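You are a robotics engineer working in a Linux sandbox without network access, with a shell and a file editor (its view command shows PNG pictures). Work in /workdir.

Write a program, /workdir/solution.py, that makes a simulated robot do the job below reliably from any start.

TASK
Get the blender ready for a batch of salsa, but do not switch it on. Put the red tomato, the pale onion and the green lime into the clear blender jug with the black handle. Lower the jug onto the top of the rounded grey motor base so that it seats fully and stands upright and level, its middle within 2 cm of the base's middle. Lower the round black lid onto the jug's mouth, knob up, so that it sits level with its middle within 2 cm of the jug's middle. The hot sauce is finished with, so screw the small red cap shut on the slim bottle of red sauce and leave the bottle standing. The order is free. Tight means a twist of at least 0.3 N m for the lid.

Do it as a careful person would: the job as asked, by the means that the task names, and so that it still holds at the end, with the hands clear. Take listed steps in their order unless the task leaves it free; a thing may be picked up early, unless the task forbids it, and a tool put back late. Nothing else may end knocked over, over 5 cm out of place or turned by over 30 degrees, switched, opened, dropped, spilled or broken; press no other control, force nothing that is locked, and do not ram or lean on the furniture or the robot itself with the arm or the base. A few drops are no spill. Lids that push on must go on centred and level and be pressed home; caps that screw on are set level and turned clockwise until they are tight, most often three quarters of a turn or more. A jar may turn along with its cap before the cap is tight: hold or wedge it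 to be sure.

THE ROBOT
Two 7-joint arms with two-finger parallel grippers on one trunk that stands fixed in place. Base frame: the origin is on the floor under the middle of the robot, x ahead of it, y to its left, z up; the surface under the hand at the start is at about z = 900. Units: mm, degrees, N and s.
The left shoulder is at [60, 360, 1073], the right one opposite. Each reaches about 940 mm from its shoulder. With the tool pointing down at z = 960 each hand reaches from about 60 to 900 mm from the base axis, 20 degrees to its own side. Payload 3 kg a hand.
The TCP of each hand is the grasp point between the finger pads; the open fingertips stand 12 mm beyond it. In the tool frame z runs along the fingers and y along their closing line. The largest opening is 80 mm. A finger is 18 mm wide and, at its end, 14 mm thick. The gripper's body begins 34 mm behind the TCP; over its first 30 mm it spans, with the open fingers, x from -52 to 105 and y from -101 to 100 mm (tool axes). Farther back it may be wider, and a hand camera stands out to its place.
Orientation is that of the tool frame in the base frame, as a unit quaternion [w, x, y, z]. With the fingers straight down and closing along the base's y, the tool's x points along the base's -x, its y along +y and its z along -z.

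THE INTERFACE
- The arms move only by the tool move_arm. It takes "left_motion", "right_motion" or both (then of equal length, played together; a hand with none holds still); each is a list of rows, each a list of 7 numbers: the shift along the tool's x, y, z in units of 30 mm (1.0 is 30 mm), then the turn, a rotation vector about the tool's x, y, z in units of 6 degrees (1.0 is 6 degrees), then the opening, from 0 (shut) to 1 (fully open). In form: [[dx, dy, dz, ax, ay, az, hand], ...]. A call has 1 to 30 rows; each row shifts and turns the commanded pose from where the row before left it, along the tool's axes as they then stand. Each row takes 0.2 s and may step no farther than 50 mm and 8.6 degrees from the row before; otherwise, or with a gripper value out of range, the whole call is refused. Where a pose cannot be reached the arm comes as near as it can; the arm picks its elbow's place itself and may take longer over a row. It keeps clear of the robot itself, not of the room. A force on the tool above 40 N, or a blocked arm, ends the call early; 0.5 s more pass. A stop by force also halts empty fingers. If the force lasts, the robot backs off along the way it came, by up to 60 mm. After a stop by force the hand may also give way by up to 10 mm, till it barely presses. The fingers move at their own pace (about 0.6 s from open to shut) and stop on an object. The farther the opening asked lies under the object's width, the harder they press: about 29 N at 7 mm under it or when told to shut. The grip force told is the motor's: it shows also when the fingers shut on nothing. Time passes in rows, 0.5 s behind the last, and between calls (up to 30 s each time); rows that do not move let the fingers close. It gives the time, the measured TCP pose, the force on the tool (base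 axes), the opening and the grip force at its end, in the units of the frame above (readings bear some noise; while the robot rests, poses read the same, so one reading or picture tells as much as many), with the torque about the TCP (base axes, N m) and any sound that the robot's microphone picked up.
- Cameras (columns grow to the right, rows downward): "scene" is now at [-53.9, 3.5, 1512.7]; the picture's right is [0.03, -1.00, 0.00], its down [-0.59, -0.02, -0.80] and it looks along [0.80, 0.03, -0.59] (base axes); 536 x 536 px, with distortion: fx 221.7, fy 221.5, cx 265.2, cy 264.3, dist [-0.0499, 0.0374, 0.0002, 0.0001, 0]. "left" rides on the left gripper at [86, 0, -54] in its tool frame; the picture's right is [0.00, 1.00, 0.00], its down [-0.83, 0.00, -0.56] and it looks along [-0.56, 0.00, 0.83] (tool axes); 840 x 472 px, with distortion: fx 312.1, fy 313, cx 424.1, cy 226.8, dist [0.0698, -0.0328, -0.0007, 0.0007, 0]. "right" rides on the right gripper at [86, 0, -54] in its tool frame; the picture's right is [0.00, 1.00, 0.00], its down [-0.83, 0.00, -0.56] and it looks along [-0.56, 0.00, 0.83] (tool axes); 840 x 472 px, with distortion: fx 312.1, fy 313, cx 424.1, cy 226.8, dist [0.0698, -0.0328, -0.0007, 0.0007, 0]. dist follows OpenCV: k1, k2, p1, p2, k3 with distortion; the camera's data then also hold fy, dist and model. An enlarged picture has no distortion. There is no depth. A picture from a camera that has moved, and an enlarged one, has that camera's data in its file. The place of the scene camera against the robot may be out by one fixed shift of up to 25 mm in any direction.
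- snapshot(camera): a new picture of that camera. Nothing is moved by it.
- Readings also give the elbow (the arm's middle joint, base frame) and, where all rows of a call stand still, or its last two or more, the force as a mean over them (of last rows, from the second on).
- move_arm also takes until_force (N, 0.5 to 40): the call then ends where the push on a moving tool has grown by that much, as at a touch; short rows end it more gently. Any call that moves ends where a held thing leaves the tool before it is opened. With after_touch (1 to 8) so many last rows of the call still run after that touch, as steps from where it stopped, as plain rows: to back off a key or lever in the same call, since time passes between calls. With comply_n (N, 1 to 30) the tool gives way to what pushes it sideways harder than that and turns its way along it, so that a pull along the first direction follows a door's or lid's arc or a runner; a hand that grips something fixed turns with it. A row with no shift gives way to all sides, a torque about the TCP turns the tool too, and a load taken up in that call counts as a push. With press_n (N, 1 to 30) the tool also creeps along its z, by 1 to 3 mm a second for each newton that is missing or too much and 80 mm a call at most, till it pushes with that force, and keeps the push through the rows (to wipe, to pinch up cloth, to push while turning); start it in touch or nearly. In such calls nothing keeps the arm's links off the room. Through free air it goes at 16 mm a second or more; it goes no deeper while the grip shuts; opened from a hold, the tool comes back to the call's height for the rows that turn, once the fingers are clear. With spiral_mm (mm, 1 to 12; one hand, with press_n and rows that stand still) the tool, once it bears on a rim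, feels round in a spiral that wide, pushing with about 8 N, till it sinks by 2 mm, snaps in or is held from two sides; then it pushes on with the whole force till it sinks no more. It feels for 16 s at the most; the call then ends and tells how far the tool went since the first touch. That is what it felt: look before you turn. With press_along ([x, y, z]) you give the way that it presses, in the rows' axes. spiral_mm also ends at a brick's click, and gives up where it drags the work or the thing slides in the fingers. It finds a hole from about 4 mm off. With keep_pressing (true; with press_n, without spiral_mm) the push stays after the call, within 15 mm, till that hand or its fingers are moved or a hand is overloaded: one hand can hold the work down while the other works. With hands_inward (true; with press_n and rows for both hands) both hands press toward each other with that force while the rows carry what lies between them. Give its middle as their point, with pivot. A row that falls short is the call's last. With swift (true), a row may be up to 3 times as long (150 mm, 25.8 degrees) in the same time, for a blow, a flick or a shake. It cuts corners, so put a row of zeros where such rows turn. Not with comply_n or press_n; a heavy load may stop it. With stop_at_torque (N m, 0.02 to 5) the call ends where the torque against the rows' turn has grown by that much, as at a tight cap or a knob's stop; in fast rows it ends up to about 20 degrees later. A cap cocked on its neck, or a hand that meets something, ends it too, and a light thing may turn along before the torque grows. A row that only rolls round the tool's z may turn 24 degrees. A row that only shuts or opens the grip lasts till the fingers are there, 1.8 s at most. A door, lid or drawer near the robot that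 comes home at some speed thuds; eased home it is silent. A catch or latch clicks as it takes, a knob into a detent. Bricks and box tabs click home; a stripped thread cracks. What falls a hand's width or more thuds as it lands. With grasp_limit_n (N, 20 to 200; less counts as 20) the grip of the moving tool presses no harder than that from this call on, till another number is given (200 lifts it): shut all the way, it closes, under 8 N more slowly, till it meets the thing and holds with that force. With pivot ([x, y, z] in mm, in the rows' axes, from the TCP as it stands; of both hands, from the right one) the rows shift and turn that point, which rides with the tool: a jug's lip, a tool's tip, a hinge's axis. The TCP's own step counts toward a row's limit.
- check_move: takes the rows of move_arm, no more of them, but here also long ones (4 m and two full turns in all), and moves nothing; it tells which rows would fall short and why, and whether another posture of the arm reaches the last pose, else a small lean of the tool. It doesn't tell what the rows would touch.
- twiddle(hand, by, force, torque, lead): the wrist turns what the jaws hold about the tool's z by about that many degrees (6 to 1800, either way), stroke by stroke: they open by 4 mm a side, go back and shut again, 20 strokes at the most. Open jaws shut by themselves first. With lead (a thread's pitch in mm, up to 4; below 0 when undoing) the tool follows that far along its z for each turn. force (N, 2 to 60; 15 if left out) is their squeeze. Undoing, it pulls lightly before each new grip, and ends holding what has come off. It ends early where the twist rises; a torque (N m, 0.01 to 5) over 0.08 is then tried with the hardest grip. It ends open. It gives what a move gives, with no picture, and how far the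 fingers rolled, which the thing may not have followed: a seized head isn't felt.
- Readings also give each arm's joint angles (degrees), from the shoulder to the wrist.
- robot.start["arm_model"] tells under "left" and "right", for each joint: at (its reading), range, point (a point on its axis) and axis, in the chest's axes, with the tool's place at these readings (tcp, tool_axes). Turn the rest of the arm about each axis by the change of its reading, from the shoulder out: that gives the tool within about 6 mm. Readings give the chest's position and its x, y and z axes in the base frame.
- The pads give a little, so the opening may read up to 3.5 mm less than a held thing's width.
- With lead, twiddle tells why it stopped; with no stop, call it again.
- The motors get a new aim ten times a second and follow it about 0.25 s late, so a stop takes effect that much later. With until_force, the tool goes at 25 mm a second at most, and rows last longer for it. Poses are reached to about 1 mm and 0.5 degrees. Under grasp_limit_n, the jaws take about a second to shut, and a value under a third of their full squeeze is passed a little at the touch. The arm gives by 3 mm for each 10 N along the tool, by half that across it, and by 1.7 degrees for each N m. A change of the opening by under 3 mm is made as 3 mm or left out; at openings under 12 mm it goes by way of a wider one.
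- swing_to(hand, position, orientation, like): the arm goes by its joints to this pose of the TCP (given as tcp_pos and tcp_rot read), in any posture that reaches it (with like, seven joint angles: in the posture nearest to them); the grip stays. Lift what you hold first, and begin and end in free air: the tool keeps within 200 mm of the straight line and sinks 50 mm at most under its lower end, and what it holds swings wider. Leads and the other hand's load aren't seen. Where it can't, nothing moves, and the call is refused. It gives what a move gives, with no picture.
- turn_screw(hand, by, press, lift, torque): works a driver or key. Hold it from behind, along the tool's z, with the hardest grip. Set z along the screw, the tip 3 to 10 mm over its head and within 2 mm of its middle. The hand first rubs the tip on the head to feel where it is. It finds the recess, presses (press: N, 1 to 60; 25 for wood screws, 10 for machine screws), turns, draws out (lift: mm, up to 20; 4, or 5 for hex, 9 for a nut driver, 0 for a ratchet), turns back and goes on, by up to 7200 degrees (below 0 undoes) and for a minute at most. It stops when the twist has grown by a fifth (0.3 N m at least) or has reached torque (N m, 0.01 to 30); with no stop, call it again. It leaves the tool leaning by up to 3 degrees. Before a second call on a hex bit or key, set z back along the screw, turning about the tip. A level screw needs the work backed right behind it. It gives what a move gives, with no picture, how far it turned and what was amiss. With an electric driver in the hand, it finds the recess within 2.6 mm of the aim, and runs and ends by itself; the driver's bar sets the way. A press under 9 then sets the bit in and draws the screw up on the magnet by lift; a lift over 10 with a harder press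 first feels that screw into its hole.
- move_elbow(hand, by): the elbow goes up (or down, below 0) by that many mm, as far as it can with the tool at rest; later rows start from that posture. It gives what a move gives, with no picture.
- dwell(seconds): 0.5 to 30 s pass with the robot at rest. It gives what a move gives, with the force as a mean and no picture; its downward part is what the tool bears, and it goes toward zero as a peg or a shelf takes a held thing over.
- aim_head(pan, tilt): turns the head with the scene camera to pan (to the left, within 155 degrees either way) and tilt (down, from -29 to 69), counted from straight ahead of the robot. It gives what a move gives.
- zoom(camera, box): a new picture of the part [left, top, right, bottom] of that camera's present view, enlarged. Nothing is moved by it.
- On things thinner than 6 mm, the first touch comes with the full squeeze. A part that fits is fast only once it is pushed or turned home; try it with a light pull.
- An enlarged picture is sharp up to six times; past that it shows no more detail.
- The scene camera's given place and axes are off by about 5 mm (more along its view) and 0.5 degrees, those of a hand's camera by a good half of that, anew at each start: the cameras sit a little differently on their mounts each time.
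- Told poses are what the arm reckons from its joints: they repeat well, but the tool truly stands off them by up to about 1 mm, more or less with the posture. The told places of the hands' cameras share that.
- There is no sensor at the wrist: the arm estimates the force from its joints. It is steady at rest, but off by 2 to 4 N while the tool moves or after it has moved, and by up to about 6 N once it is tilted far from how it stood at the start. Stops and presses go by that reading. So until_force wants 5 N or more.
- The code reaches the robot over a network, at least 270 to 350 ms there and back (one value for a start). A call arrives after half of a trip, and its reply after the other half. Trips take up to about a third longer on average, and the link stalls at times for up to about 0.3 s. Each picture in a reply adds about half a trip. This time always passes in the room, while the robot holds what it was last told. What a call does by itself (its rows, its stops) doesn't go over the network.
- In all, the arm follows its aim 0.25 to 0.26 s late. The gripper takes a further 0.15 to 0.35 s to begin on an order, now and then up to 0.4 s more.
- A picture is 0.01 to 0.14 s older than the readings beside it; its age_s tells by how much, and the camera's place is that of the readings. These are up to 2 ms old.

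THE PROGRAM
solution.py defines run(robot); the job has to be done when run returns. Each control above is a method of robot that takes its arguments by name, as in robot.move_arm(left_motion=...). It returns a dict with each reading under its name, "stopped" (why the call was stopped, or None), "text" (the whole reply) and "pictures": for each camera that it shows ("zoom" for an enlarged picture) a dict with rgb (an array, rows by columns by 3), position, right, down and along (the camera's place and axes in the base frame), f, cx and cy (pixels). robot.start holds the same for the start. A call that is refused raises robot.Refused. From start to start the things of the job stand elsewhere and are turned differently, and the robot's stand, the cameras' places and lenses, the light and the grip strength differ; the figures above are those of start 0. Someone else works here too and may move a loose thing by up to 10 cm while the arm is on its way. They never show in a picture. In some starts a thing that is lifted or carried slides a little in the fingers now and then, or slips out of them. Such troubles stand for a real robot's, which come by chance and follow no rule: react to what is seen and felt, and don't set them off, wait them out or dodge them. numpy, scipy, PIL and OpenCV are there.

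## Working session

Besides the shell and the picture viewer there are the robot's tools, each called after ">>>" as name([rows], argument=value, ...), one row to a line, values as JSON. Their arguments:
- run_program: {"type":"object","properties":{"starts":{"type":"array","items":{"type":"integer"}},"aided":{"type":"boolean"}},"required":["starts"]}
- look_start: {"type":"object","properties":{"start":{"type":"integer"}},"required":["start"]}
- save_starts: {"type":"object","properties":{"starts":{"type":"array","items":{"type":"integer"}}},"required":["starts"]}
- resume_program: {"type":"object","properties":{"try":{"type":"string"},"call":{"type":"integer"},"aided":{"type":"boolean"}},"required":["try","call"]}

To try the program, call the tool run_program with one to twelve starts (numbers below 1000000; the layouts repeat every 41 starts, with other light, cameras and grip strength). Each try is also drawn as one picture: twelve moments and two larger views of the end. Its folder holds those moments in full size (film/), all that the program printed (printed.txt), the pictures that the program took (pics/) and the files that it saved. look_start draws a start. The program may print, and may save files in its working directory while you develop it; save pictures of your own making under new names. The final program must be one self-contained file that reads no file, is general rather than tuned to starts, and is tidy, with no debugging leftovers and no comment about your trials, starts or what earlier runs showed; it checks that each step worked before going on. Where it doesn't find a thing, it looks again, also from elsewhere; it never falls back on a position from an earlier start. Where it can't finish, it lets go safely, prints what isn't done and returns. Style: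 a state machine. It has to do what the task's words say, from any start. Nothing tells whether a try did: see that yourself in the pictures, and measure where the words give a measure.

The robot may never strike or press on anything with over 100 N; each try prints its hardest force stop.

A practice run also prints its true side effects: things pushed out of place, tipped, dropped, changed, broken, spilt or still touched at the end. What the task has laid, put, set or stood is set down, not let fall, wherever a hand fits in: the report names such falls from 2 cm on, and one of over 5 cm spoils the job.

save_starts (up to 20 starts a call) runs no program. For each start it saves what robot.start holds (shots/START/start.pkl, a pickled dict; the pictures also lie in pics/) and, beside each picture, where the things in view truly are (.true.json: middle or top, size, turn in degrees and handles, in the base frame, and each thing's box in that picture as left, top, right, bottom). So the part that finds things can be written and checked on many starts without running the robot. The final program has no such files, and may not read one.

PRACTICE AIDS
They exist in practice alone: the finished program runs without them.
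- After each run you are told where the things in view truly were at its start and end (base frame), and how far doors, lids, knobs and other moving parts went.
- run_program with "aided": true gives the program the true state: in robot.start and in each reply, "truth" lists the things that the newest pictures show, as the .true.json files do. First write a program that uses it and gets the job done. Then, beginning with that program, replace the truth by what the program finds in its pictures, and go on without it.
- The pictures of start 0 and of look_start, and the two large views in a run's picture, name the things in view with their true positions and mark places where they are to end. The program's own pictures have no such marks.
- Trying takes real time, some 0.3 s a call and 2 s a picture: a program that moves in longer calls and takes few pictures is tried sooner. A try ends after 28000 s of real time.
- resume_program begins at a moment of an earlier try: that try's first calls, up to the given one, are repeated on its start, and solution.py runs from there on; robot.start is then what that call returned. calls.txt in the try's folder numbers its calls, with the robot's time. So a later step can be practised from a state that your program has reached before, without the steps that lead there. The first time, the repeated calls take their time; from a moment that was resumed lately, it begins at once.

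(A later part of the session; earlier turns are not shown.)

```bash
cd /workdir; tail -n +301 src/e_job.py; cat dev/debug_tail.py dev/build.sh dev/lg.sh dev/sub.py
```

```text
                    self.body.move(plan.hand, pose, 20)
                self.body.move(plan.hand, self.trail[0], 3.5, touch=8)
        for hand in reversed(list(self.backs)):
            self.back_off(hand)
            self.travel(hand, self.tactics.rest[hand])
        return "survey"

    def give_up(self):
        for hand in HANDS:
            try:
                self.body.grip(hand, 80)
            except Trouble as trouble:
                print(trouble)
        return "report"

    def report(self):
        missing = [text for step, text in {**BLENDER_STEPS, **SAUCE_STEPS}.items() if step not in self.done]
        print("Not done: " + "; ".join(missing) + "." if missing else "The blender is ready and the sauce is shut.")
        return "end"

    # ---- looking

    def find_things(self, views, names):
        """Brings the beliefs about the named things up to date, as far as the views show them."""
        world = self.world
        for name in SCORES:
            stowed = name in self.done and name not in world.place
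            if name in names and not stowed and not (name in world.place and self.confirm(views, name)):
                if name in self.lost or name not in world.place:
                    self.search_for(views, name, None)
                elif name not in self.done:
                    self.search_for(views, name, world.place[name])
            hull = RED_HULLS.get(name)
            for view in views if hull is not None else ():
                if name in world.place:
                    view.drain(world.place[name] + hull)
                elif name in self.done and "jug" in world.place:
                    view.drain(world.place["jug"] + turned((55, 20), (66, JUG_HEIGHT)))

    def confirm(self, views, name):
        """Whether a thing is seen about where it is believed to be. A belief from close by beats a far view."""
        world = self.world
        known, lost = world.place[name], name in self.lost
        place, yaw, score = max((refine([view], name, known, world.yaw[name], 10) for view in views), key=lambda fit: fit[2])
        if score < SCORES[name][lost]:
            return False
        if lost or norm(place - known) > 13:
            world.place[name], world.yaw[name] = place, yaw
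        self.lost.discard(name)
        return True

    def search_for(self, views, name, near):
        """Searches the free part of the counter, or only that around a place."""
        world = self.world
        tiles = world.from_room(grid(np.arange(40, 640, 80), np.arange(40, 720, 80), [COUNTER]))
        others = [(world.place[other], radius_of(other) + radius_of(name) - 22)
                  for other in world.place if other != name and other not in self.lost]

        def allowed(places):
            free = world.on_counter(places, 10) & (near is None or norm(flat(places - near)) < 125)
            for place, distance in others:
                free &= norm(flat(places - place)) > distance
            return free

        place, yaw, score = search(views, name, tiles if near is None else tiles[norm(flat(tiles - near)) < 180], allowed)
        if score > SCORES[name][1]:
            world.place[name], world.yaw[name] = place, yaw
            self.lost.discard(name)
            self.done.discard(name)

    def look_at(self, target):
        """A view of a place on the counter from nearly above it, by the hand that gets there more easily."""
        toward = unit(flat(-target))
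        eyes = np.array([flat(target) + back * toward + z * UP for back in (30, 120, 220) for z in (1330, 1420)])
        self.rest_hands()
        options = [(hand, self.tactics.planner(self.world, hand).viewpoint(target, eyes, self.tactics.rest[hand]))
                   for hand in HANDS]
        hand, pose = min(options, key=lambda option: cost_of(option[1]))
        if pose is not None:
            self.travel(hand, pose.q)
        return [self.body.view(hand)]

    def sight(self, hand, name, reach, view=None):
        """Measures a thing from close by; gives how far that is from where it was believed to be."""
        world, view = self.world, view or self.body.view(hand)
        known, yaw = world.place[name], world.yaw[name]
        if name == "jug":
            place, score = standing_jug(view, known, reach)
        else:
            capped = name == "bottle" and "cap" in self.done and view.origin[2] > known[2] + NECK_HEIGHT
            place, yaw, score = refine([view], "cap on" if capped else "cap top" if name == "cap" else name, known, yaw, reach)
        if score < SCORES[name][0] or norm(place - known) > reach:
            self.lost.add(name)
            raise Trouble(f"the {name} is not where it was expected")
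        world.place[name], world.yaw[name] = place, yaw
        return place - known

    def check_base(self):
        known = self.world.place["base"]
        self.find_things([self.body.view(OTHER[self.plan.hand])], ["base"])
        if norm(self.world.place["base"] - known) > 10:
            raise Trouble("the motor base has moved")

    def aim_at_neck(self):
        plan, world = self.plan, self.world
        place, _, score = refine([self.body.view(plan.hand)], "neck", world.place["bottle"], 0, 7)
        if score < 0.25:
            self.lost.add("bottle")
            raise Trouble("the bottle is not where it was expected")
        world.place["bottle"] = place
        self.aim(place)

    def aim(self, middle):
        """Shifts the end of the plan sideways, so that the held thing comes over this middle."""
        shift = flat(middle - self.plan.foot)
        self.plan.update(end=self.plan.end + shift, foot=self.plan.foot + shift)

    # ---- handling

    def plan_step(self, step):
        world, tactics = self.world, self.tactics
        needs = {"jug": ("jug", "base"), "cap": ("cap", "bottle"), "screw": ("bottle",), "home": ("bottle",)}
        if not all(name in world.place for name in needs.get(step, (step, "jug"))):
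            return None
        if step == "home":
            return tactics.back_to(world, "bottle", self.home)
        if step == "screw":
            return tactics.screwing(world, 3) if "cap" in self.done else None
        if step in FRUITS:
            return tactics.into_jug(world, step)
        return {"jug": tactics.onto_base, "lid": tactics.onto_jug, "cap": tactics.onto_bottle}[step](world)

    def travel(self, hand, q):
        """Moves an arm through free air to a posture."""
        planner = self.tactics.planner(self.world, hand, self.body.posture(OTHER[hand]))
        for _ in range(6):
            route = planner.free_path(self.body.posture(hand), q, self.tactics.rest[hand])
            if route is not None:
                return self.body.swing(hand, planner.arm, route)
        raise Trouble(f"no free way for the {hand} arm")

    def rest_hands(self):
        for hand, q in self.tactics.rest.items():
            if np.abs(self.body.posture(hand) - q).max() > 12:
                self.travel(hand, q)
            if self.body.asked[hand] < 80:
                self.body.grip(hand, 80)

    def approach(self, hand, plan, name, opening):
        """Goes in along the fingers, in stages, and aims anew at each by what the hand's camera sees."""
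        planned = plan.place
        self.body.grip(hand, opening)
        for distance in (30, 0):
            self.sight(hand, name, 14)
            plan["place"] = self.world.place[name] + plan.offset
            if norm(plan.place - planned) > 14:
                raise Trouble(f"the {name} has moved")
            self.backs[hand] = opening, APPROACH - distance
            if self.body.move(hand, (plan.place - distance * plan.axes[:, 2], plan.axes), 5, touch=9):
                if norm(self.body.pose(hand)[0] - plan.place) > 4:
                    raise Trouble(f"the hand met something on its way to the {name}")
        if norm(self.sight(hand, name, 12)) > 7:
            raise Trouble(f"the {name} has moved")
        if "path" in plan:
            plan.path[0] = plan.place + LIFT * UP

    def back_off(self, hand):
        """Opens the fingers and draws them back along themselves."""
        opening, distance = self.backs.pop(hand)
        self.body.grip(hand, opening)
        place, axes = self.body.pose(hand)
        self.body.move(hand, (place - distance * axes[:, 2], axes), 10)

    def holding(self):
        hand, (_, least, most) = self.plan.hand, HOLDS[self.plan.name]
        return least < self.body.read(hand, "opening") < most and self.body.read(hand, "grip_force") > 1

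    def check_hold(self):
        if not self.holding():
            raise Trouble(f"the {self.plan.name} is not in the hand")

    def corrected(self, pose):
        """The pose that puts the held thing where this planned pose would, given how it now sits in the fingers."""
        (place, axes), (tilt, foot) = pose, self.in_hand
        return place + axes @ (-self.plan.offset @ self.plan.axes - tilt @ foot), axes @ tilt

    def steady(self, pose):
        """Sees how the jug, the lid or the cap hangs in the fingers, and makes up for any sag or slide."""
        plan = self.plan
        if plan.name not in ("jug", "lid", "cap"):
            return
        place, axes = self.body.pose(plan.hand)
        (tilt, foot), view = self.in_hand, self.body.view(plan.hand)
        if plan.name == "jug":
            twist = spin(UP, bearing(axes[:, 1]) - bearing(plan.axes[:, 1]))
            seen, lean, score = hanging_jug(view, place, place - twist @ plan.offset)
            tilt = Rotation.align_vectors([UP @ plan.axes], [lean[:, 2] @ axes])[0].as_matrix()
        else:
            reach = 9 if plan.name == "lid" else 5
            seen, _, score = refine([view], plan.name, place + axes @ foot, 0, reach, reach)
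        if score < SCORES[plan.name][0]:
            return
        self.in_hand = tilt, (seen - place) @ axes
        if steps((place, axes), self.corrected(pose), 2.5, 1) > 1:
            self.body.move(plan.hand, self.corrected(pose), 8)


def run(robot):
    Job(robot).run()


# ======== practice-only logging
import json, time, os
np.set_printoptions(precision=1, suppress=True, linewidth=220)
_N={'tomato':'tomato','onion':'onion','lime':'lime','lid':'blender lid','jug':'blender jug','base':'blender','bottle':'hot sauce bottle','cap':'lid','cap top':'lid','cap on':'hot sauce bottle','neck':'hot sauce bottle'}
_log=open('log.txt','w'); _T={}; _n=[0]; _shots={}; _clock=[0]
def L(*a): print(f'{_n[0]:3d} {_clock[0]:6.1f}',*a,file=_log,flush=True)
def _tp(n):
    t=_T.get(_N[n])
    if t is None: return None
    p=np.array(t['centre'],float)
    if n=='jug': p=p-25*heading(t['yaw'])
    p[2]=t['foot_top_z'][0]; return p
_call=Body.call
def _c(self,control,**a):
    _n[0]+=1
    try: r=_call(self,control,**a)
    except Trouble as e: L('REFUSED',e); raise
    _clock[0]=self.now['clock']
    if control=='snapshot':
        _T.clear()
        for t in self.now.get('truth') or []: _T[t['name']]=t
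        h=a['camera']; _shots[_n[0]]=dict(hand=h,shift=list(map(float,self.shift[h])),cast=list(map(float,self.cast[h])),truth=dict(_T),pos=self.now[h+'_tcp_pos'],rot=self.now[h+'_tcp_rot'],opening=self.now[h+'_opening'])
        json.dump(_shots,open('shots.json','w'))
    else:
        h=a.get('hand') or ('left' if 'left_motion' in a else 'right')
        L('   ',control,h,self.read(h,'tcp_pos'),'op',self.read(h,'opening'),'gf',self.read(h,'grip_force'),'F',self.read(h,'ft_force'),'q',self.posture(h).round().astype(int),('dq %.0f'%np.abs(self.posture(h)-a['like']).max()) if 'like' in a else '',(r or '')[:110], {k:v for k,v in self.now.items() if k in('fingers rolled','strokes')} or '',[l for l in self.now['text'].split('\n') if not l.startswith(('left','right','clock','chest','head','stopped'))] or '')
    return r
Body.call=_c
_refine=refine; _quiet=[0]
def refine(views,name,place,yaw,reach,slide=0):
    r=_refine(views,name,place,yaw,reach,slide)
    if not _quiet[0]:
        t=_tp(name); L('  SEE',name,'slide' if slide else '','%.2f'%r[2],'at',r[0],'moved',r[0]-place,'err',None if t is None else r[0]-t,'tilt',_T.get(_N[name],{}).get('tilt'))
    return r
_sj=standing_jug
def standing_jug(view,foot,reach):
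    r=_sj(view,foot,reach); t=_tp('jug'); L('  SEE jug rim','%.2f'%r[1],'at',r[0],'moved',r[0]-foot,'err',None if t is None else r[0]-t,'tilt',_T.get(_N['jug'],{}).get('tilt')); return r
_hj=hanging_jug
def hanging_jug(view,grip,foot):
    r=_hj(view,grip,foot); t=_T.get(_N['jug'],{}); L('  SEE jug hanging','%.2f'%r[2],'at',r[0],'moved',r[0]-foot,'lean %.1f'%np.degrees(np.arccos(r[1][2,2])),'middle err',None if not t else r[0]+r[1]@(102.5*UP+25*heading(t['yaw']))-t['centre'],'tilt',t.get('tilt')); return r
_fj=fruit_in_jug
def fruit_in_jug(view,name,foot):
    r=_fj(view,name,foot); L('  SEE in jug',name,'%.2f'%r); return r
_ft=Job.find_things
def _f(self,views,names):
    _quiet[0]=1; _ft(self,views,names); _quiet[0]=0
    L('  FOUND',' '.join(f'{n}{(self.world.place[n]-_tp(n)).round().astype(int)}' if _tp(n) is not None else f'{n}@{self.world.place[n].round().astype(int)}' for n in self.world.place),'lost',self.lost)
Job.find_things=_f
_search=search
def search(views,name,tiles,allowed):
    r=_search(views,name,tiles,allowed); t=_tp(name); L('  SEARCH',name,len(views),'%.2f'%r[2],r[0],'true',t); return r
def _wrap(name):
    f=getattr(Job,name)
    def g(self):
        t0=time.process_time(); L(name.upper())
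        try: r=f(self)
        except Trouble as e: L('TROUBLE',name,e); raise
        if name=='orient': L('room',self.world.origin,self.world.turn,self.body.shift)
        if name=='choose' and r=='reach':
            p=self.plan; L('PLAN',self.steps[0],p.name,'->',p.goal,p.hand,'cost %.0f'%p.cost,'lean',p.get('lean'),'place',p.place,'end',p.get('end'),'cpu %.0f'%(time.process_time()-t0))
        return r
    setattr(Job,name,g)
for _s in 'orient survey choose reach grasp carry lower seat release screw recover give_up report'.split(): _wrap(_s)
#!/bin/bash
cd /workdir; cat src/a_head.py src/b_vision.py src/c_model.py src/d_plan.py src/e_job.py > solution.py
[ "$1" = final ] || cat dev/debug_tail.py >> solution.py
python3 -m py_compile solution.py && wc -l solution.py
#!/bin/bash
# lg.sh run [pattern] : log without swings
grep -v "swing_to\|SURVEY\|CHOOSE\| REACH\| GRASP" /workdir/runs/$1*/log.txt | sed "s/{'fingers rolled.*}//; s/ q \[[^]]*\]//" | cut -c1-${W:-190}
def sub(path, pairs):
    s=open(path).read()
    for a,b in pairs:
        assert s.count(a)==1,(path,s.count(a),a)
        s=s.replace(a,b)
    open(path,'w').write(s)
def cut(path, start, end, new):
    s=open(path).read(); assert s.count(start)==1,(path,start,s.count(start)); i=s.index(start); j=s.index(end,i+1) if end else len(s)
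    open(path,'w').write(s[:i]+new+s[j:])
```

```bash
cd /workdir; sed -n 95,152p src/d_plan.py; ls runs | tail -8; nproc; W=170 dev/lg.sh 019_start3 | grep -v move_arm | head -150
```

```text
                           + [(0, -30, -10, 22), (0, 30, -10, 22), (-41, 0, -64, 18), (91, 0, -66, 27), (0, 0, -150, 48)], float)
        gripper[:, :3] = place + gripper[:, :3] @ axes[0].T
        self.others = np.vstack([np.c_[other_arm.link_balls(q)[0], other_arm.radius + 10], gripper])
        self.extra_rings = []

    def tool_gap(self, place, axes, opening, skip=(), load=None):
        balls = np.broadcast_to(hand_balls(opening), (len(place),) + hand_balls(opening).shape)
        if load is not None:
            balls = np.concatenate([balls, load], 1)
        centres = place[:, None] + balls[..., :3] @ axes.swapaxes(1, 2)
        return self.world.clearance(centres, balls[..., 3], self.world.rings(skip), self.others)

    def arm_gap(self, q, skip=()):
        rings = self.world.rings(skip) + self.extra_rings
        return self.world.clearance(self.arm.link_balls(q), self.arm.radius, rings, self.others)

    def posture_cost(self, q, miss, skip=()):
        return (penalty(-miss, -3, -3, 0) + penalty(self.arm.slack(q), 4, 18, 1.5)
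                + penalty(self.arm_gap(q, skip), 0, 30, 0.8))

    def with_postures(self, batch, place, axes, tries, skip=()):
        """The batch with several postures for the pose of each row."""
        batch = batch.times(tries)
        if len(batch.cost):
            q, miss = self.arm.postures(np.repeat(place, tries, 0), np.repeat(axes, tries, 0), self.rng)
            odd = 0.08 * np.abs(q[:, 2]) + 0.04 * np.abs(q[:, 4])
            batch.update(q=q, cost=batch.cost + self.posture_cost(q, miss, skip) + odd)
        return batch

    def trace(self, q, poses, opening, skip=(), load=None):
        """Follows straight moves through the poses; gives the last postures and the worst cost on the way."""
        q, worst = q.copy(), np.zeros(len(q))
        least = np.minimum(self.tool_gap(*poses[0], opening, skip, load) - 0.5, 3)
        for start, end in zip(poses, poses[1:]):
            for place, axes in between(start, end, steps(start, end, 35, 12)):
                live = np.flatnonzero(np.isfinite(worst))
                if len(live):
                    q[live], miss = self.arm.follow(q[live], place[live], axes[live], 3)
                    gap = self.tool_gap(place[live], axes[live], opening, skip, None if load is None else load[live])
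                    cost = self.posture_cost(q[live], miss, skip) + penalty(gap, least[live], 22, 1.5)
                    worst[live] = np.maximum(worst[live], cost)
        return q, worst

    def approaches(self, batch, opening, skip, tries=3, distance=APPROACH, count=400):
        """Of poses to arrive at along the tool's axis, those that can be done; q_before is where that begins."""
        batch = batch.take(norm(batch.place - 207 * batch.axes[:, :, 2] - self.arm.shoulder) < 800)
        if len(batch.cost):
            batch["cost"] = batch.cost + penalty(self.tool_gap(batch.place, batch.axes, opening, skip), 3, 15, 1)
            batch = batch.best(count)
        batch = self.with_postures(batch, batch.place, batch.axes, tries, skip).best(count, self.rng)
        if len(batch.cost):
            before = batch.place - distance * batch.axes[:, :, 2]
            q, cost = self.trace(batch.q, [(batch.place, batch.axes), (before, batch.axes)], opening, skip)
            batch.update(before=before, q_before=q, cost=batch.cost + cost)
        return batch.best(count)

    def carries(self, name, batch, goals, count=240):
        """Paths for a thing, from grasps (q, place, axes, offset, lean) to goals for its foot (foot, cost)."""
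015_start0
016_start0
016_start4
017_start0
018_start0
019_start0
019_start1
019_start3
2
  0    0.0 ORIENT
  4    7.0 room [ 417. -349.    0.] -0.2 {'left': array([-1.2, -0.3,  1.6]), 'right': array([-1.2,  0.9,  3.2])}
  4    7.0   SEARCH tomato 4 0.60 [ 521.5 -310.9  900. ] true [ 522. -309.  900.]
  4    7.0   SEARCH lime 4 0.73 [559.1  -6.9 900. ] true [558.  -6. 900.]
  4    7.0   SEARCH onion 4 0.46 [465.8 -51.  900. ] true [466. -51. 900.]
  4    7.0   SEARCH lid 4 0.61 [540.  176.6 900. ] true [539. 177. 900.]
  4    7.0   SEARCH jug 4 0.58 [758.3 156.6 900. ] true [755. 157. 900.]
  4    7.0   SEARCH base 4 0.87 [ 715.4 -139.5  900. ] true [ 715. -138.  900.]
  4    7.0   SEARCH bottle 4 0.26 [ 509.5 -179.1  900. ] true [ 510. -179.  900.]
  4    7.0   SEARCH cap 4 0.47 [ 749.5 -302.3  900. ] true None
  4    7.0   FOUND tomato[-1 -2  0] lime[ 1 -1  0] onion[0 0 0] lid[1 0 0] jug[3 0 0] base[ 0 -1  0] bottle[0 0 0] cap@[ 749 -302  900] lost set()
  4    7.0 PLAN jug jug -> base right cost 51 lean -20.0 place [ 692.8  168.1 1084.6] end [ 661.6 -100.3 1234.6] cpu 14
  8   44.2   SEE jug rim 0.54 at [753.7 155.  900. ] moved [-4.6 -1.6  0. ] err [-1.3 -2.   0. ] tilt 0
 10   48.3   SEE jug rim 0.53 at [753.7 155.4 900. ] moved [0.  0.4 0. ] err [-1.3 -1.6  0. ] tilt 0
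 12   51.0   SEE jug rim 0.59 at [753.7 156.4 900. ] moved [0. 1. 0.] err [-1.3 -0.6  0. ] tilt 0
 13   53.9 CARRY
 15   55.3   SEE jug hanging 0.54 at [719.2 169.8 910.2] moved [-33.8  14.2  -8.6] lean 11.8 middle err [-0.4 -0.1  0.5] tilt 12
 17   61.1   FOUND tomato[-1 -2  0] lime[ 1 -1  0] onion[0 0 0] lid[1 0 0] jug[  1   1 -19] base[ 0 -1  0] bottle[0 0 0] cap@[ 749 -302  900] lost set()
 19   65.3   SEE jug hanging 0.56 at [ 605.    34.6 1075.3] moved [-4.8 -8.   0.9] lean 3.3 middle err [-0.   2.6  2.9] tilt 1
 22   74.4   SEE jug hanging 0.54 at [ 695.9 -141.9 1063.6] moved [-18.8  -3.1  -8.9] lean 6.0 middle err [-9.2 -4.2 -6.3] tilt 3
 23   79.9 LOWER
 24   83.3 RELEASE
 27   87.0   SEE jug rim 0.58 at [ 728.8 -124.2 1050. ] moved [13.4 15.3  0. ] err [0. 0. 0.] tilt 0
 27   87.0 TROUBLE release the jug is not where it was expected
 27   87.0 RECOVER
 32   93.2   FOUND tomato[-1 -2  0] lime[ 1 -1  0] onion[0 0 0] lid[1 0 0] jug[ 0 -3  0] base[-11 -14   0] bottle[0 0 0] cap@[ 749 -302  900] lost set()
 32   93.2 PLAN jug jug -> base right cost 20 lean -10.0 place [ 677.4  -84.3 1231.3] end [ 664.3  -99.  1231.3] cpu 5
 36  105.9   SEE jug rim 0.49 at [ 727.3 -125.1 1050. ] moved [-1.  2.  0.] err [-1.4 -0.8  0. ] tilt 0
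 38  109.9   SEE jug rim 0.57 at [ 727.  -124.7 1050. ] moved [-0.3  0.4  0. ] err [-1.7 -0.4  0. ] tilt 0
 40  112.5   SEE jug rim 0.63 at [ 727.4 -124.  1050. ] moved [0.4 0.7 0. ] err [-1.3  0.3  0. ] tilt 0
 41  114.8 CARRY
 43  116.2   SEE jug hanging 0.63 at [ 714.  -106.9 1067.6] moved [-13.9  16.7  -3.4] lean 5.3 middle err [-3.6 -0.1  2.4] tilt 6
 45  119.1   FOUND tomato[-1 -2  0] lime[ 1 -1  0] onion[0 0 0] lid[1 0 0] jug[ -2  -1 -15] base[-11 -14   0] bottle[0 0 0] cap[-1 -2  0] lost set()
 47  120.6   SEE jug hanging 0.66 at [ 725.3 -122.  1070. ] moved [-5.2  8.8 -2.5] lean 2.4 middle err [-1.  -0.3  0.1] tilt 3
 50  124.8   SEE jug hanging 0.63 at [ 704.  -147.7 1072.7] moved [ 2.4  9.1 -0.6] lean 2.3 middle err [-1.3 -0.7 -0.7] tilt 2
 51  127.4 LOWER
 52  130.3 RELEASE
 55  134.1   SEE jug rim 0.50 at [ 702.6 -151.5 1050. ] moved [-1.3  0.9  0. ] err [-2.5 -0.4  0. ] tilt 0
 60  141.6   SEARCH base 2 0.13 [ 599.4 -119.5  900. ] true [ 715. -138.  900.]
 60  141.6   FOUND tomato[-1 -2  0] lime[ 1 -1  0] onion[0 0 0] lid[1 0 0] jug[ 8 -8  0] base[-11 -14   0] bottle[0 0 0] cap@[ 749 -302  900] lost set()
 60  141.6 PLAN jug onion -> jug right cost 37 lean 30.0 place [467.8 -47.6 938.8] end [ 712.4 -159.3 1277.4] cpu 2
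 64  152.1   SEE onion  0.70 at [466.3 -51.8 900. ] moved [ 0.5 -0.8  0. ] err [ 0.3 -0.8  0. ] tilt 0
 66  156.1   SEE onion  0.67 at [466.3 -52.  900. ] moved [ 0.  -0.3  0. ] err [ 0.3 -1.   0. ] tilt 0
 68  158.8   SEE onion  0.48 at [464.8 -52.5 900. ] moved [-1.6 -0.4  0. ] err [ 1.8 -1.5  3. ] tilt 5
 69  161.5 CARRY
 73  174.7 LOWER
 74  174.7   SEE jug rim 0.45 at [ 707.7 -149.6 1050. ] moved [-5.4  9.7  0. ] err [2.6 1.5 0. ] tilt 0
 76  178.8 RELEASE
 79  182.5   SEE in jug onion 0.80
 79  182.5   SEE jug rim 0.39 at [ 707.1 -151.2 1050. ] moved [-0.6 -1.6  0. ] err [ 2.  -0.1  0. ] tilt 0
 83  188.6   SEARCH base 2 0.00 None true [ 715. -138.  900.]
 83  188.6   FOUND tomato[-1 -2  0] lime[ 1 -1  0] lid[1 0 0] jug[2 0 0] base[-11 -14   0] bottle[0 0 0] cap@[ 749 -302  900] lost set()
 83  188.6 PLAN jug lime -> jug right cost 40 lean 0.0 place [559.1  -6.9 923. ] end [ 708.2 -152.9 1261.5] cpu 2
 87  199.3   SEE lime  0.76 at [557.8  -6.1 900. ] moved [-1.3  0.8  0. ] err [-0.2 -0.1  0. ] tilt 0
 89  203.3   SEE lime  0.73 at [557.   -5.6 900. ] moved [-0.8  0.5  0. ] err [-1.   0.4  0. ] tilt 0
 91  205.9   SEE lime  0.67 at [556.3  -5.8 900. ] moved [-0.7 -0.2  0. ] err [-1.7  0.2  0. ] tilt 0
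 92  208.6 CARRY
 95  222.3 LOWER
 96  222.3   SEE jug rim 0.32 at [ 707.1 -152.5 1050. ] moved [ 0.  -1.3  0. ] err [ 2.  -1.4  0. ] tilt 0
 98  226.3 RELEASE
101  230.2   SEE in jug lime 0.79
101  230.2   SEE jug rim 0.26 at [ 707.7 -151.6 1050. ] moved [0.6 0.9 0. ] err [ 2.6 -0.5  0. ] tilt 0
106  236.6   SEARCH base 2 0.00 None true [ 715. -138.  900.]
106  236.6   FOUND tomato[-1 -2  0] lid[1 0 0] jug[3 0 0] base[-11 -14   0] bottle[0 0 0] cap@[ 749 -302  900] lost set()
106  236.6 PLAN jug tomato -> jug right cost 33 lean 0.0 place [ 521.5 -310.9  929. ] end [ 707.2 -151.7 1266.9] cpu 2
110  245.4   SEE tomato  0.72 at [ 522.3 -309.6  900. ] moved [0.8 1.3 0. ] err [ 0.3 -0.6  0. ] tilt 0
112  249.3   SEE tomato  0.59 at [ 521.5 -309.6  900. ] moved [-0.8  0.   0. ] err [-0.5 -0.6  0. ] tilt 0
114  252.1   SEE tomato  0.65 at [ 521.3 -310.1  900. ] moved [-0.2 -0.4  0. ] err [-0.7 -1.1  0. ] tilt 0
116  256.3 CARRY
120  270.4 LOWER
121  270.4   SEE jug rim 0.22 at [ 704.1 -145.4 1050. ] moved [-3.6  6.2  0. ] err [-1.   5.7  0. ] tilt 0
121  270.4 TROUBLE lower the jug is not where it was expected
121  270.4 RECOVER
132  294.3   SEARCH base 2 0.00 None true [ 715. -138.  900.]
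132  294.3   FOUND tomato[-1 -3  0] lid[1 0 0] jug[-1 -3  0] base[-11 -14   0] bottle[0 0 0] cap@[ 749 -302  900] lost set()
132  294.3 PLAN jug tomato -> jug right cost 35 lean 0.0 place [ 520.3 -311.9  929. ] end [ 703.9 -154.7 1266.9] cpu 2
136  303.3   SEE tomato  0.71 at [ 521.9 -310.1  900. ] moved [1.6 1.8 0. ] err [ 0.9 -1.1  0. ] tilt 0
138  307.3   SEE tomato  0.60 at [ 521.1 -309.6  900. ] moved [-0.8  0.5  0. ] err [ 0.1 -0.6  0. ] tilt 0
140  309.9   SEE tomato  0.65 at [ 520.9 -310.   900. ] moved [-0.2 -0.4  0. ] err [-0.1 -1.   0. ] tilt 0
141  311.9 CARRY
145  326.2 LOWER
146  326.2   SEE jug rim 0.22 at [ 707.4 -143.6 1050. ] moved [ 3. 11.  0.] err [2.3 7.6 0. ] tilt 0
146  326.2 TROUBLE lower the jug is not where it was expected
146  326.2 RECOVER
157  350.8   SEARCH base 2 0.00 None true [ 715. -138.  900.]
157  350.8   FOUND tomato[-1 -3  0] lid[1 0 0] jug[-1 -3  0] base[-11 -14   0] bottle[0 0 0] cap@[ 749 -302  900] lost set()
157  350.8 PLAN jug tomato -> jug right cost 35 lean 0.0 place [ 520.5 -311.7  929. ] end [ 703.8 -153.9 1266.9] cpu 2
161  359.7   SEE tomato  0.70 at [ 521.8 -309.6  900. ] moved [1.3 2.1 0. ] err [-0.2 -0.6  0. ] tilt 0
163  363.7   SEE tomato  0.56 at [ 523.4 -310.7  900. ] moved [ 1.6 -1.   0. ] err [ 1.4 -1.7  0. ] tilt 0
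165  366.4   SEE tomato  0.61 at [ 519.6 -308.2  900. ] moved [-3.8  2.4  0. ] err [-2.4  0.8  0. ] tilt 0
166  368.6 CARRY
170  383.2 LOWER
171  383.2   SEE jug rim 0.25 at [ 709.6 -156.5 1050. ] moved [ 5.4 -2.3  0. ] err [ 4.5 -5.4  0. ] tilt 0
171  383.2 TROUBLE lower the jug is not where it was expected
171  383.2 RECOVER
182  407.9   SEARCH base 2 0.00 None true [ 715. -138.  900.]
182  407.9   FOUND tomato[-1 -3  0] lid[1 0 0] jug[-1 -3  0] base[-11 -14   0] bottle[0 0 0] cap@[ 749 -302  900] lost set()
182  407.9 PLAN jug tomato -> jug right cost 37 lean 0.0 place [ 520.5 -310.8  929. ] end [ 703.6 -154.8 1258.9] cpu 2
186  416.6   SEE tomato  0.71 at [ 522.3 -308.7  900. ] moved [1.8 2.1 0. ] err [ 0.3 -0.7  0. ] tilt 0
188  420.6   SEE tomato  0.54 at [ 521.3 -308.5  900. ] moved [-1.   0.3  0. ] err [-0.7 -0.5  0. ] tilt 0
190  423.2   SEE tomato  0.62 at [ 521.3 -309.4  900. ] moved [ 0.  -0.9  0. ] err [-0.7 -1.4  0. ] tilt 0
191  425.6 CARRY
195  440.5 LOWER
196  440.5   SEE jug rim 0.29 at [ 707.3 -149.6 1050. ] moved [3.3 5.  0. ] err [2.2 1.6 0. ] tilt 0
198  445.3 RELEASE
201  449.2   SEE in jug tomato 0.75
201  449.2   SEE jug rim 0.33 at [ 706.3 -147.3 1050. ] moved [-1.   2.3  0. ] err [1.2 3.9 0. ] tilt 0
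205  456.0   SEARCH base 2 0.00 None true [ 715. -138.  900.]
205  456.0   FOUND lid[1 0 0] jug[1 4 0] base[-11 -14   0] bottle[0 0 0] cap@[ 749 -302  900] lost set()
205  456.0 PLAN jug lid -> jug right cost 44 lean 35.0 place [540.  176.6 941.5] end [ 706.3 -147.3 1296.5] cpu 3
210  468.4   SEE lid  0.75 at [539.2 177.9 900. ] moved [-0.8  1.3  0. ] err [0.2 0.9 0. ] tilt 0
212  472.4   SEE lid  0.70 at [539.2 177.6 900. ] moved [ 0.  -0.3  0. ] err [0.2 0.6 0. ] tilt 0
214  474.9   SEE lid  0.70 at [539.  177.4 900. ] moved [-0.2 -0.2  0. ] err [-0.   0.4  0. ] tilt 0
215  477.6 CARRY
217  479.1   SEE lid slide 0.76 at [539.2 177.4 921. ] moved [-0.1  0.2 -0.5] err [0.2 0.4 0. ] tilt 1
219  484.8   SEE lid slide 0.69 at [ 414.1   35.2 1275.8] moved [ 1.5  1.7 -2.5] err [ 1.1  2.2 -1.2] tilt 1
222  490.8   SEE lid slide 0.82 at [ 705.5 -147.  1280.4] moved [-1.9  0.2  1.2] err [0.5 2.  0.4] tilt 1
222  490.8 SEAT
224  496.0 RELEASE
227  499.9   SEE lid  0.67 at [ 706.  -146.9 1243. ] moved [-0.4  0.4  0. ] err [1.  2.1 0. ] tilt 0
232  507.3   SEARCH base 2 0.00 None true [ 715. -138.  900.]
232  507.3   FOUND lid[1 2 0] jug[1 4 0] base[-11 -14   0] bottle[0 0 0] cap@[ 749 -302  900] lost set()
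232  507.3 PLAN jug cap -> bottle right cost 49 lean -25.0 place [ 749.5 -302.3  918.2] end [ 509.5 -179.1 1101.2] cpu 1
237  518.0   SEE cap top  0.74 at [ 750.5 -299.4  900. ] moved [1.  2.9 0. ] err [0.5 0.6 0. ] tilt 0
239  522.0   SEE cap top  0.76 at [ 751.3 -300.4  900. ] moved [ 0.8 -1.   0. ] err [ 1.3 -0.4  0. ] tilt 0
241  524.5   SEE cap top  0.66 at [ 750.8 -299.8  900. ] moved [-0.4  0.7  0. ] err [0.8 0.2 0. ] tilt 0
242  526.7 CARRY
244  528.2   SEE cap slide 0.67 at [ 750.8 -298.3  921.6] moved [-0.5  2.1 -0.2] err [ 0.8  0.7 -0.4] tilt 0
246  533.3   SEE cap slide 0.69 at [ 641.5 -313.  1257.3] moved [0.3 0.  0. ] err [ 0.5  1.  -0.7] tilt 0
248  537.1   SEE cap slide 0.72 at [ 462.8 -197.6 1256.8] moved [-0.3  0.2 -0.3] err [ 0.8  0.4 -0.2] tilt 0
250  540.1   SEE cap slide 0.72 at [ 509.6 -179.  1106.7] moved [-0.3 -0.2  0. ] err [ 0.6 -0.  -0.3] tilt 0
250  540.1 SEAT
251  540.1   SEE neck  0.56 at [ 509.9 -178.6  900. ] moved [0.3 0.5 0. ] err [-0.1  0.4  0. ] tilt 0
253  545.5 RELEASE
256  549.0   SEE cap top  0.79 at [ 511.  -181.5 1072. ] moved [ 1.1 -3.   0. ] err [ 1.  -1.5  1. ] tilt 0
261  555.7   SEARCH base 2 0.00 None true [ 715. -138.  900.]
261  555.7   FOUND lid[1 2 0] jug[1 4 0] base[-11 -14   0] bottle[0 1 0] lost set()
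261  555.7 PLAN jug bottle -> held right cost 21 lean None place [ 508.3 -183.3  987. ] end None cpu 1
265  564.3   SEE bottle  0.50 at [ 510.9 -180.1  900. ] moved [ 1.  -1.6  0. ] err [ 0.9 -0.1  0. ] tilt 0
267  568.2   SEE bottle  0.44 at [ 510.1 -181.4  900. ] moved [-0.8 -1.3  0. ] err [ 0.1 -1.4  0. ] tilt 0
269  570.8   SEE bottle  0.40 at [ 511.2 -180.3  900. ] moved [1.1 1.1 0. ] err [ 1.2 -0.3  0. ] tilt 0
270  573.7 SCREW
275  582.0   SEE cap on  0.80 at [ 510.5 -180.6  900. ] moved [-0.8 -0.3  0. ] err [-0.5  0.4  0. ] tilt 0
277  584.2   SEE cap on  0.81 at [ 510.5 -180.6  900. ] moved [0. 0. 0.] err [0.5 0.4 0. ] tilt 0
279  587.0   SEE cap on  0.76 at [ 510.5 -180.6  900. ] moved [0. 0. 0.] err [0.5 0.4 0. ] tilt 0
281  616.1     twiddle left [ 510.8 -179.7 1084.8] op 41.8 gf 0.0 F [0.8 1.1 0.4]  the twist at the wrist rose to the torque asked for  ['fingers rolled: 251.0', 'strokes
284  620.4   SEE cap on  0.74 at [ 511.  -179.3  900. ] moved [0.5 1.3 0. ] err [-0.   0.7  0. ] tilt 0
294  638.0   SEARCH base 2 0.00 None true [ 715. -138.  900.]
294  638.0   FOUND lid[1 2 0] jug[1 4 0] base[-11 -14   0] bottle[0 0 0] lost set()
294  638.0 REPORT
```

```bash
cd /workdir; grep -l grasp_limit dev/*.py; for r in 017_start0 019_start0 019_start1 019_start3; do echo == $r; grep -A7 "SEE tomato" runs/$r/log.txt | grep -A5 " GRASP" | grep "move_arm\|TROUB" | sed "s/ q \[[^]]*\]//" | cut -c1-170 | head -24; done; grep -il "broke" runs/*/printed.txt runs/*/*.txt 2>/dev/null | head
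```

```text
== 017_start0
138  366.7     move_arm left [ 522.6 -210.1  929.1] op 62.5 gf 3.9 F [-1.6 -1.4  0.2]    
139  368.1     move_arm left [ 521.  -208.9  950.7] op 62.5 gf 4.2 F [-0.9 -1.1 -0.7]    
140  371.9     move_arm left [ 400.1  -61.2 1165.5] op 62.5 gf 3.6 F [ 0.3 -0.9 -1.5]    
141  378.8     move_arm left [ 655.5  182.4 1166.3] op 62.5 gf 4.0 F [-0.9 -1.  -0.3]    
== 019_start0
212  440.5     move_arm left [ 523.6 -208.9  929.1] op 62.2 gf 3.3 F [ 0.4 -1.8  0.9]    
213  441.9     move_arm left [ 522.2 -208.8  951.5] op 62.2 gf 3.3 F [-1.7 -0.9 -0.9]    
214  445.3     move_arm left [ 451.9 -120.8 1166.2] op 62.2 gf 2.8 F [ 0.6 -0.4 -1.4]    
215  452.2     move_arm left [ 619.8  175.7 1165.9] op 62.2 gf 3.5 F [-1.1 -2.2 -0.3]    
237  496.9     move_arm left [ 524.2 -209.9  928.5] op 62.2 gf 3.1 F [1.  1.  0.8]    
238  498.3     move_arm left [ 523.8 -209.8  951.4] op 62.2 gf 3.5 F [ 1.6 -0.1 -0.5]    
239  501.7     move_arm left [ 451.5 -119.4 1182.3] op 62.2 gf 3.2 F [ 0.3 -2.2 -0.3]    
240  508.3     move_arm left [ 620.4  173.3 1181.7] op 62.2 gf 3.6 F [ 0.5 -0.5  0.8]    
262  552.1     move_arm left [ 526.1 -208.9  929.5] op 58.8 gf 19.9 F [ 1.1 -0.4  0. ]  stopped in row 2 (left hand): the held thing left the tool; the commanded pose is 
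263  553.6     move_arm left [ 524.8 -209.   951.1] op 61.4 gf 0.0 F [-0.2 -1.5  1. ]    
263  553.6 TROUBLE carry the tomato is not in the hand
278  583.3     move_arm left [ 525.3 -210.5  928.4] op 62.2 gf 1.5 F [0.5 0.  1.6]    
279  584.7     move_arm left [ 525.3 -210.5  928.3] op 59.6 gf 7.1 F [ 0.6 -0.3  1.5]    
280  586.1     move_arm left [ 525.3 -211.2  951.1] op 59.6 gf 6.6 F [-1.1 -0.8 -1.9]    
281  589.7     move_arm left [ 450.5 -121.1 1182.2] op 59.6 gf 7.4 F [-0.4 -1.7  0. ]    
== 019_start1
325  614.5     move_arm right [ 425.  -241.7  928.8] op 61.0 gf 6.4 F [ 0.3 -0.2  0.8]  stopped in row 2 (right hand): the held thing left the tool; the commanded pose is
326  615.9     move_arm right [ 425.9 -241.7  951.1] op 62.4 gf 3.3 F [-0.5  0.3 -1.5]   {'fingers rolled': 284.0, 'strokes': 6} 
327  620.7     move_arm right [ 422.2 -244.1 1332.6] op 62.4 gf 3.2 F [-0.3  0.3 -1.7]   {'fingers rolled': 284.0, 'strokes': 6} 
328  627.6     move_arm right [ 572.1 -116.3 1332.6] op 62.4 gf 3.2 F [-1.6 -1.5 -1.3]   {'fingers rolled': 284.0, 'strokes': 6} 
348  670.4     move_arm right [ 424.3 -241.1  928.7] op 57.4 gf 18.1 F [-1.2  0.1  0.9]  stopped in row 2 (right hand): the held thing left the tool; the commanded pose i
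349  671.9     move_arm right [ 423.5 -242.1  951.3] op 61.1 gf 0.1 F [-1.3  0.6  0.1]   {'fingers rolled': 284.0, 'strokes': 6} 
349  671.9 TROUBLE carry the tomato is not in the hand
363  696.8     move_arm right [ 423.1 -239.6  929.2] op 60.2 gf 3.3 F [-1.3  0.2  0.1]   {'fingers rolled': 284.0, 'strokes': 6} 
364  698.2     move_arm right [ 422.8 -239.7  950. ] op 60.0 gf 3.2 F [-1.   0.  -0.9]   {'fingers rolled': 284.0, 'strokes': 6} 
365  703.0     move_arm right [ 425.1 -244.9 1332.1] op 60.2 gf 3.2 F [-0.9  0.5 -2. ]   {'fingers rolled': 284.0, 'strokes': 6} 
366  709.8     move_arm right [ 616.   -94.7 1334.2] op 60.0 gf 2.8 F [-1.5 -1.3 -0.9]   {'fingers rolled': 284.0, 'strokes': 6} 
387  753.6     move_arm right [ 422.5 -241.   929.1] op 61.1 gf 3.5 F [-1.3 -1.  -0.7]  stopped in row 2 (right hand): the held thing left the tool; the commanded pose is
388  755.0     move_arm right [ 422.4 -241.1  950.5] op 61.1 gf 3.6 F [-0.5 -0.6 -1.8]   {'fingers rolled': 284.0, 'strokes': 6} 
389  759.9     move_arm right [ 423.9 -244.1 1332.5] op 61.1 gf 3.2 F [-1.1 -1.3 -1.3]   {'fingers rolled': 284.0, 'strokes': 6} 
390  766.6     move_arm right [ 572.7 -116.5 1332.9] op 61.1 gf 3.1 F [-0.9 -0.2 -1.7]   {'fingers rolled': 284.0, 'strokes': 6} 
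412  812.1     move_arm right [ 420.6 -239.6  928.4] op 60.5 gf 3.4 F [-2.9 -0.9  1. ]   {'fingers rolled': 284.0, 'strokes': 6} 
413  813.5     move_arm right [ 421.1 -240.   950.5] op 60.5 gf 3.0 F [-1.  -0.2 -0.7]   {'fingers rolled': 284.0, 'strokes': 6} 
414  818.4     move_arm right [ 421.9 -244.7 1332.9] op 60.6 gf 3.6 F [-2.4  0.4 -2.1]   {'fingers rolled': 284.0, 'strokes': 6} 
415  825.2     move_arm right [ 573.4 -116.7 1332.2] op 60.5 gf 3.2 F [-2.3 -1.4 -1.2]   {'fingers rolled': 284.0, 'strokes': 6} 
436  869.8     move_arm right [ 422.7 -239.9  928.7] op 62.1 gf 1.9 F [-0.5 -0.6 -0.1]   {'fingers rolled': 284.0, 'strokes': 6} 
437  871.3     move_arm right [ 422.7 -239.9  928.6] op 59.8 gf 6.1 F [-0.4 -0.6 -0.1]   {'fingers rolled': 284.0, 'strokes': 6} 
438  872.7     move_arm right [ 422.5 -240.3  950.7] op 59.8 gf 5.6 F [-0.3 -0.7 -2.3]   {'fingers rolled': 284.0, 'strokes': 6} 
439  877.3     move_arm right [ 425.  -241.7 1316.3] op 59.8 gf 6.0 F [-0.7 -1.2 -1.3]   {'fingers rolled': 284.0, 'strokes': 6} 
460  922.7     move_arm right [ 422.  -240.6  929.3] op 63.0 gf 3.0 F [-1.  -1.4  0.2]   {'fingers rolled': 284.0, 'strokes': 6} 
== 019_start3
115  254.3     move_arm right [ 521.7 -310.2  929.1] op 61.6 gf 0.8 F [0.3 0.1 0.2]  stopped in row 2 (right hand): the held thing left the tool; the commanded pose is no
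116  256.3     move_arm right [ 521.7 -310.2  929.1] op 60.5 gf 6.2 F [0.3 0.3 0.1]    
117  257.8     move_arm right [ 521.2 -309.2  951.2] op 60.5 gf 6.4 F [ 0.6 -0.2 -1.8]    
118  262.5     move_arm right [ 522.4 -312.4 1315.4] op 60.5 gf 6.7 F [-0.6  0.6 -2.3]    
141  311.9     move_arm right [ 520.5 -309.7  928.8] op 62.6 gf 2.5 F [ 0.5 -0.8 -0.5]    
142  313.3     move_arm right [ 521.7 -310.1  950.6] op 62.6 gf 2.5 F [ 0.9  0.3 -1.5]    
143  318.0     move_arm right [ 470.9 -317.4 1315.6] op 62.6 gf 2.3 F [ 0.  -0.8 -2.3]    
144  324.8     move_arm right [ 655.8 -169.5 1315.4] op 62.6 gf 2.7 F [ 0.  -0.6 -1.8]    
166  368.6     move_arm right [ 523.6 -310.8  928.8] op 63.0 gf 2.9 F [-0.6 -0.3 -0.3]    
167  370.0     move_arm right [ 523.1 -311.   950.4] op 63.0 gf 3.1 F [ 0.6  0.4 -2. ]    
168  375.2     move_arm right [ 330.8 -332.2 1315.8] op 63.0 gf 3.1 F [ 1.  -0.2 -2.3]    
169  382.0     move_arm right [ 705.1 -155.6 1317.3] op 63.0 gf 2.7 F [ 0.  -0.1 -1.9]    
191  425.6     move_arm right [ 521.4 -308.5  929.3] op 62.3 gf 3.6 F [ 0.7 -0.7 -0.9]    
192  427.0     move_arm right [ 521.7 -308.8  950.8] op 62.3 gf 3.1 F [ 0.6  0.2 -2.7]    
193  431.4     move_arm right [ 519.7 -311.2 1307.5] op 62.3 gf 3.0 F [ 0.2 -0.6 -2.1]    
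194  438.3     move_arm right [ 654.4 -169.3 1308.8] op 62.3 gf 2.9 F [ 0.2 -0.3 -1.9]    
```

```bash
cd /workdir; grep -n "grasp_limit\|tomato" dev/e[0-9]*.py | cut -c1-220 | head -30; ls runs/019_start0 runs/00*
```

```text
dev/e4.py:30:    b.grip('left',0); tj(b,'tomato')
dev/e4.py:31:    b.go('left',[325,-25,1320],R); tj(b,'tomato',cam='left',name='tomato')
dev/e4.py:34:    b.grip('left',1);tj(b,'tomato,onion,blender jug')
dev/e7.py:28:        fruit('left','tomato',ax,1105,922,0.77)
dev/e8.py:16:        fruit('tomato',[522,-209,925],0.765,45,15)
runs/004_start0:
calls.txt
film
film.png
l1.pkl
l1.png
l2.pkl
l2.png
l3.pkl
l3.png
l4.pkl
l4.png
pics
printed.txt
r1.pkl
r1.png
r2.pkl
r2.png
s1.pkl
s1.png
solution.py
z_base.pkl
z_base.png
z_base2.pkl
z_base2.png
z_bottle.pkl
z_bottle.png
z_bottle2.pkl
z_bottle2.png
z_cap.pkl
z_cap.png
z_jug.pkl
z_jug.png
z_jug2.pkl
z_jug2.png
z_lid.pkl
z_lid.png
z_lid2.pkl
z_lid2.png
z_neck.pkl
z_neck.png
z_neck2.pkl
z_neck2.png
z_scene.pkl
z_scene.png

runs/005_start0:
a0.pkl
a0.png
calls.txt
film
film.png
h0.pkl
h0.png
h1.pkl
h1.png
h1z.pkl
h1z.png
h1zz.pkl
h1zz.png
h2.pkl
h2.png
h3.pkl
h3.png
h3z.pkl
h3z.png
pics
printed.txt
room_r1.pkl
room_r1.png
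room_r2.pkl
room_r2.png
s0.pkl
s0.png
solution.py

runs/006_start0:
calls.txt
film
film.png
pics
printed.txt
rim.pkl
rim.png
solution.py
top.pkl
top.png

runs/007_start24:
calls.txt
end.pkl
end.png
film
film.png
held.pkl
held.png
held2.pkl
held2.png
lid.pkl
lid.png
lidover.pkl
lidover.png
onion.pkl
onion.png
over.pkl
over.png
pics
printed.txt
seated.pkl
seated.png
solution.py
tomato.pkl
tomato.png

runs/008_start0:
calls.txt
film
film.png
l1.pkl
l1.png
l2.pkl
l2.png
l3.pkl
l3.png
l4.pkl
l4.png
pics
printed.txt
r0.pkl
r0.png
r1.pkl
r1.png
r2.pkl
r2.png
r3.pkl
r3.png
s0.pkl
s0.png
s1.pkl
s1.png
s2.pkl
s2.png
s3.pkl
s3.png
s4.pkl
s4.png
s5.pkl
s5.png
solution.py

runs/009_start0:
calls.txt
film
film.png
pics
printed.txt
solution.py

runs/009_start15:
calls.txt
film
film.png
pics
printed.txt
solution.py

runs/009_start24:
calls.txt
film
film.png
pics
printed.txt
solution.py

runs/009_start30:
calls.txt
film
film.png
pics
printed.txt
solution.py

runs/009_start4:
calls.txt
film
film.png
pics
printed.txt
solution.py

runs/009_start7:
calls.txt
film
film.png
pics
printed.txt
solution.py

runs/019_start0:
calls.txt
film
film.png
log.txt
pics
printed.txt
shots.json
solution.py
```

```bash
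cd /workdir; cat dev/j8.py; cat dev/par.sh; cat dev/dry.py | head -60
```

```text
exec(open('/workdir/dev/j6.py').read().split("if __name__=='__main__':\n    V=collect")[0])
def filled(v): return any(k in v.T and v.T[k]['centre'][2]>950 and norm(flat(np.array(v.T[k]['centre'])-true_place(v.T,'jug')))<55 for k in FRUITS)
runs=sys.argv[1:]; rng=np.random.default_rng(0)
V=collect(runs,'SEE jug rim')
for F in (1,0):
    E=[];S=[];W=[]
    for v in V:
        if filled(v)!=F: continue
        p=true_place(v.T,'jug'); f,s=standing_jug(v,p+flat(rng.uniform(-8,8,3)),14,F); E.append(norm(f-p)); S.append(s); W.append(standing_jug(v,p+50*heading(rng.uniform(0,360)),14,F)[1])
        if E[-1]>3 or s<.22: print(v.tag,f-p,round(s,2))
    print('filled',F,len(E),'err mean %.1f p90 %.1f max %.1f'%(np.mean(E),np.percentile(E,90),max(E)),'score min %.2f med %.2f wrong max %.2f med %.2f'%(min(S),np.median(S),max(W),np.median(W)))
for v in collect(runs,'SEE jug hanging'):
    t=v.T['blender jug']; pos=np.array(v.s['pos']); A=q2R(v.s['rot']); c=np.array(t['centre'])-25*heading(t['yaw'])
    side=np.sign((c-pos)@A[:,1]); t0=time.time()
    f,u,s=hanging_jug(v,pos+66.5*side*A[:,1],181)
    R=Rotation.from_rotvec(np.cross(UP,u)).as_matrix()
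    print(v.tag,'%.2f'%s,'err',f+R@(102.5*UP+25*heading(t['yaw']))-t['centre'],'lean %.1f'%np.degrees(np.arccos(u[2])),t['tilt'],'drop %.1f'%((pos+66.5*side*A[:,1]-f)@u),'%.2f'%(time.time()-t0))
#!/bin/bash
# par.sh script args... : splits args over two processes
export OMP_NUM_THREADS=1 OPENBLAS_NUM_THREADS=1; s=$1; shift; a=(); b=(); i=0
for x in "$@"; do if (( i%2 )); then b+=($x); else a+=($x); fi; ((i++)); done
python3 $s "${a[@]}" > /tmp/a.txt 2>&1 & python3 $s "${b[@]}" > /tmp/b.txt 2>&1; wait; cat /tmp/a.txt /tmp/b.txt | sort -n
exec(open('/workdir/dev/vlib.py').read())
for f in ('c_model','d_plan'): exec(compile(open(f'/workdir/src/{f}.py').read(),f,'exec'))
rooms=pickle.load(open('/workdir/dev/rooms.pkl','rb'))
def setup(s):
    d=pickle.load(open(f'/workdir/shots/{s}/start.pkl','rb')); T=truth(s); w=World(); w.origin,w.turn=rooms[s]
    if 'microwave time dial' in T and s!=32: w.origin=flat(np.array(T['microwave time dial']['centre'])-(67,661,0)); w.turn=0
    for n in NAMES:
        p=true_place(T,n); w.place[n]=p if p is not None else w.from_room(np.array([334,49,900.])); w.yaw[n]=T.get(NAMES[n],{}).get('yaw',0)
    t=Tactics(d); t.aim_rest(w.from_room(np.array([250,300,900.])))
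    return d,w,t
def path(w,t,h,a,b,o=None):
    p=t.planner(w,h,o).free_path(a,b,t.rest[h]); return 'X' if p is None else str(len(p)-1)
if __name__=='__main__':
  for s in map(int,sys.argv[1:]):
    d,w,t=setup(s); t0=time.time(); out=f'{s:2d} '; home=w.place['bottle']
    B,S=('jug',)+FRUITS+('lid',),('cap','screw','home')
    for step in S+B if t.sauce_goes_first(w) else B+S:
        if step=='home' and norm(w.place['bottle']-home)<35: continue
        if step=='screw':
            p=t.screwing(w,3)
            if p is None: out+='SCREW-NONE '
            else: out+=f'hold:{p.hand[0]}{p.cost:.0f}[{path(w,t,p.hand,t.rest[p.hand],p.q_before)}{path(w,t,OTHER[p.hand],t.rest[OTHER[p.hand]],p.turn.q_before,p.q)}] '
            continue
        for k in range(4):
            if step=='jug': p=t.onto_base(w)
            elif step=='lid': p=t.onto_jug(w)
            elif step=='cap': p=t.onto_bottle(w)
            elif step=='home': p=t.back_to(w,'bottle',home)
            else: p=t.into_jug(w,step)
            if p is None: out+=f'{step[:3].upper()}-NONE '; break
            a=path(w,t,p.hand,t.rest[p.hand],p.q_before)
            w.place[p.name]=p.foot; w.yaw[p.name]+=p.turn
            if p.name in FRUITS and p.goal=='jug' or p.goal=='bottle': del w.place[p.name]
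            if p.name=='lid' and p.goal=='jug': w.place['lid']=p.foot-12*UP
            q=t.arms[p.hand].follow(p.q_end[None],(p.end-60*p.end_axes[:,2])[None],p.end_axes[None],8)[0][0]
            out+=f'{p.name[:3]}{">" if p.goal=="counter" else ""}:{p.hand[0]}{p.cost:.0f}/{p.lean:.0f}[{a}{path(w,t,p.hand,q,t.rest[p.hand])}] '
            if p.goal!='counter': break
    print(out,f'{time.time()-t0:.0f}s',flush=True)
```

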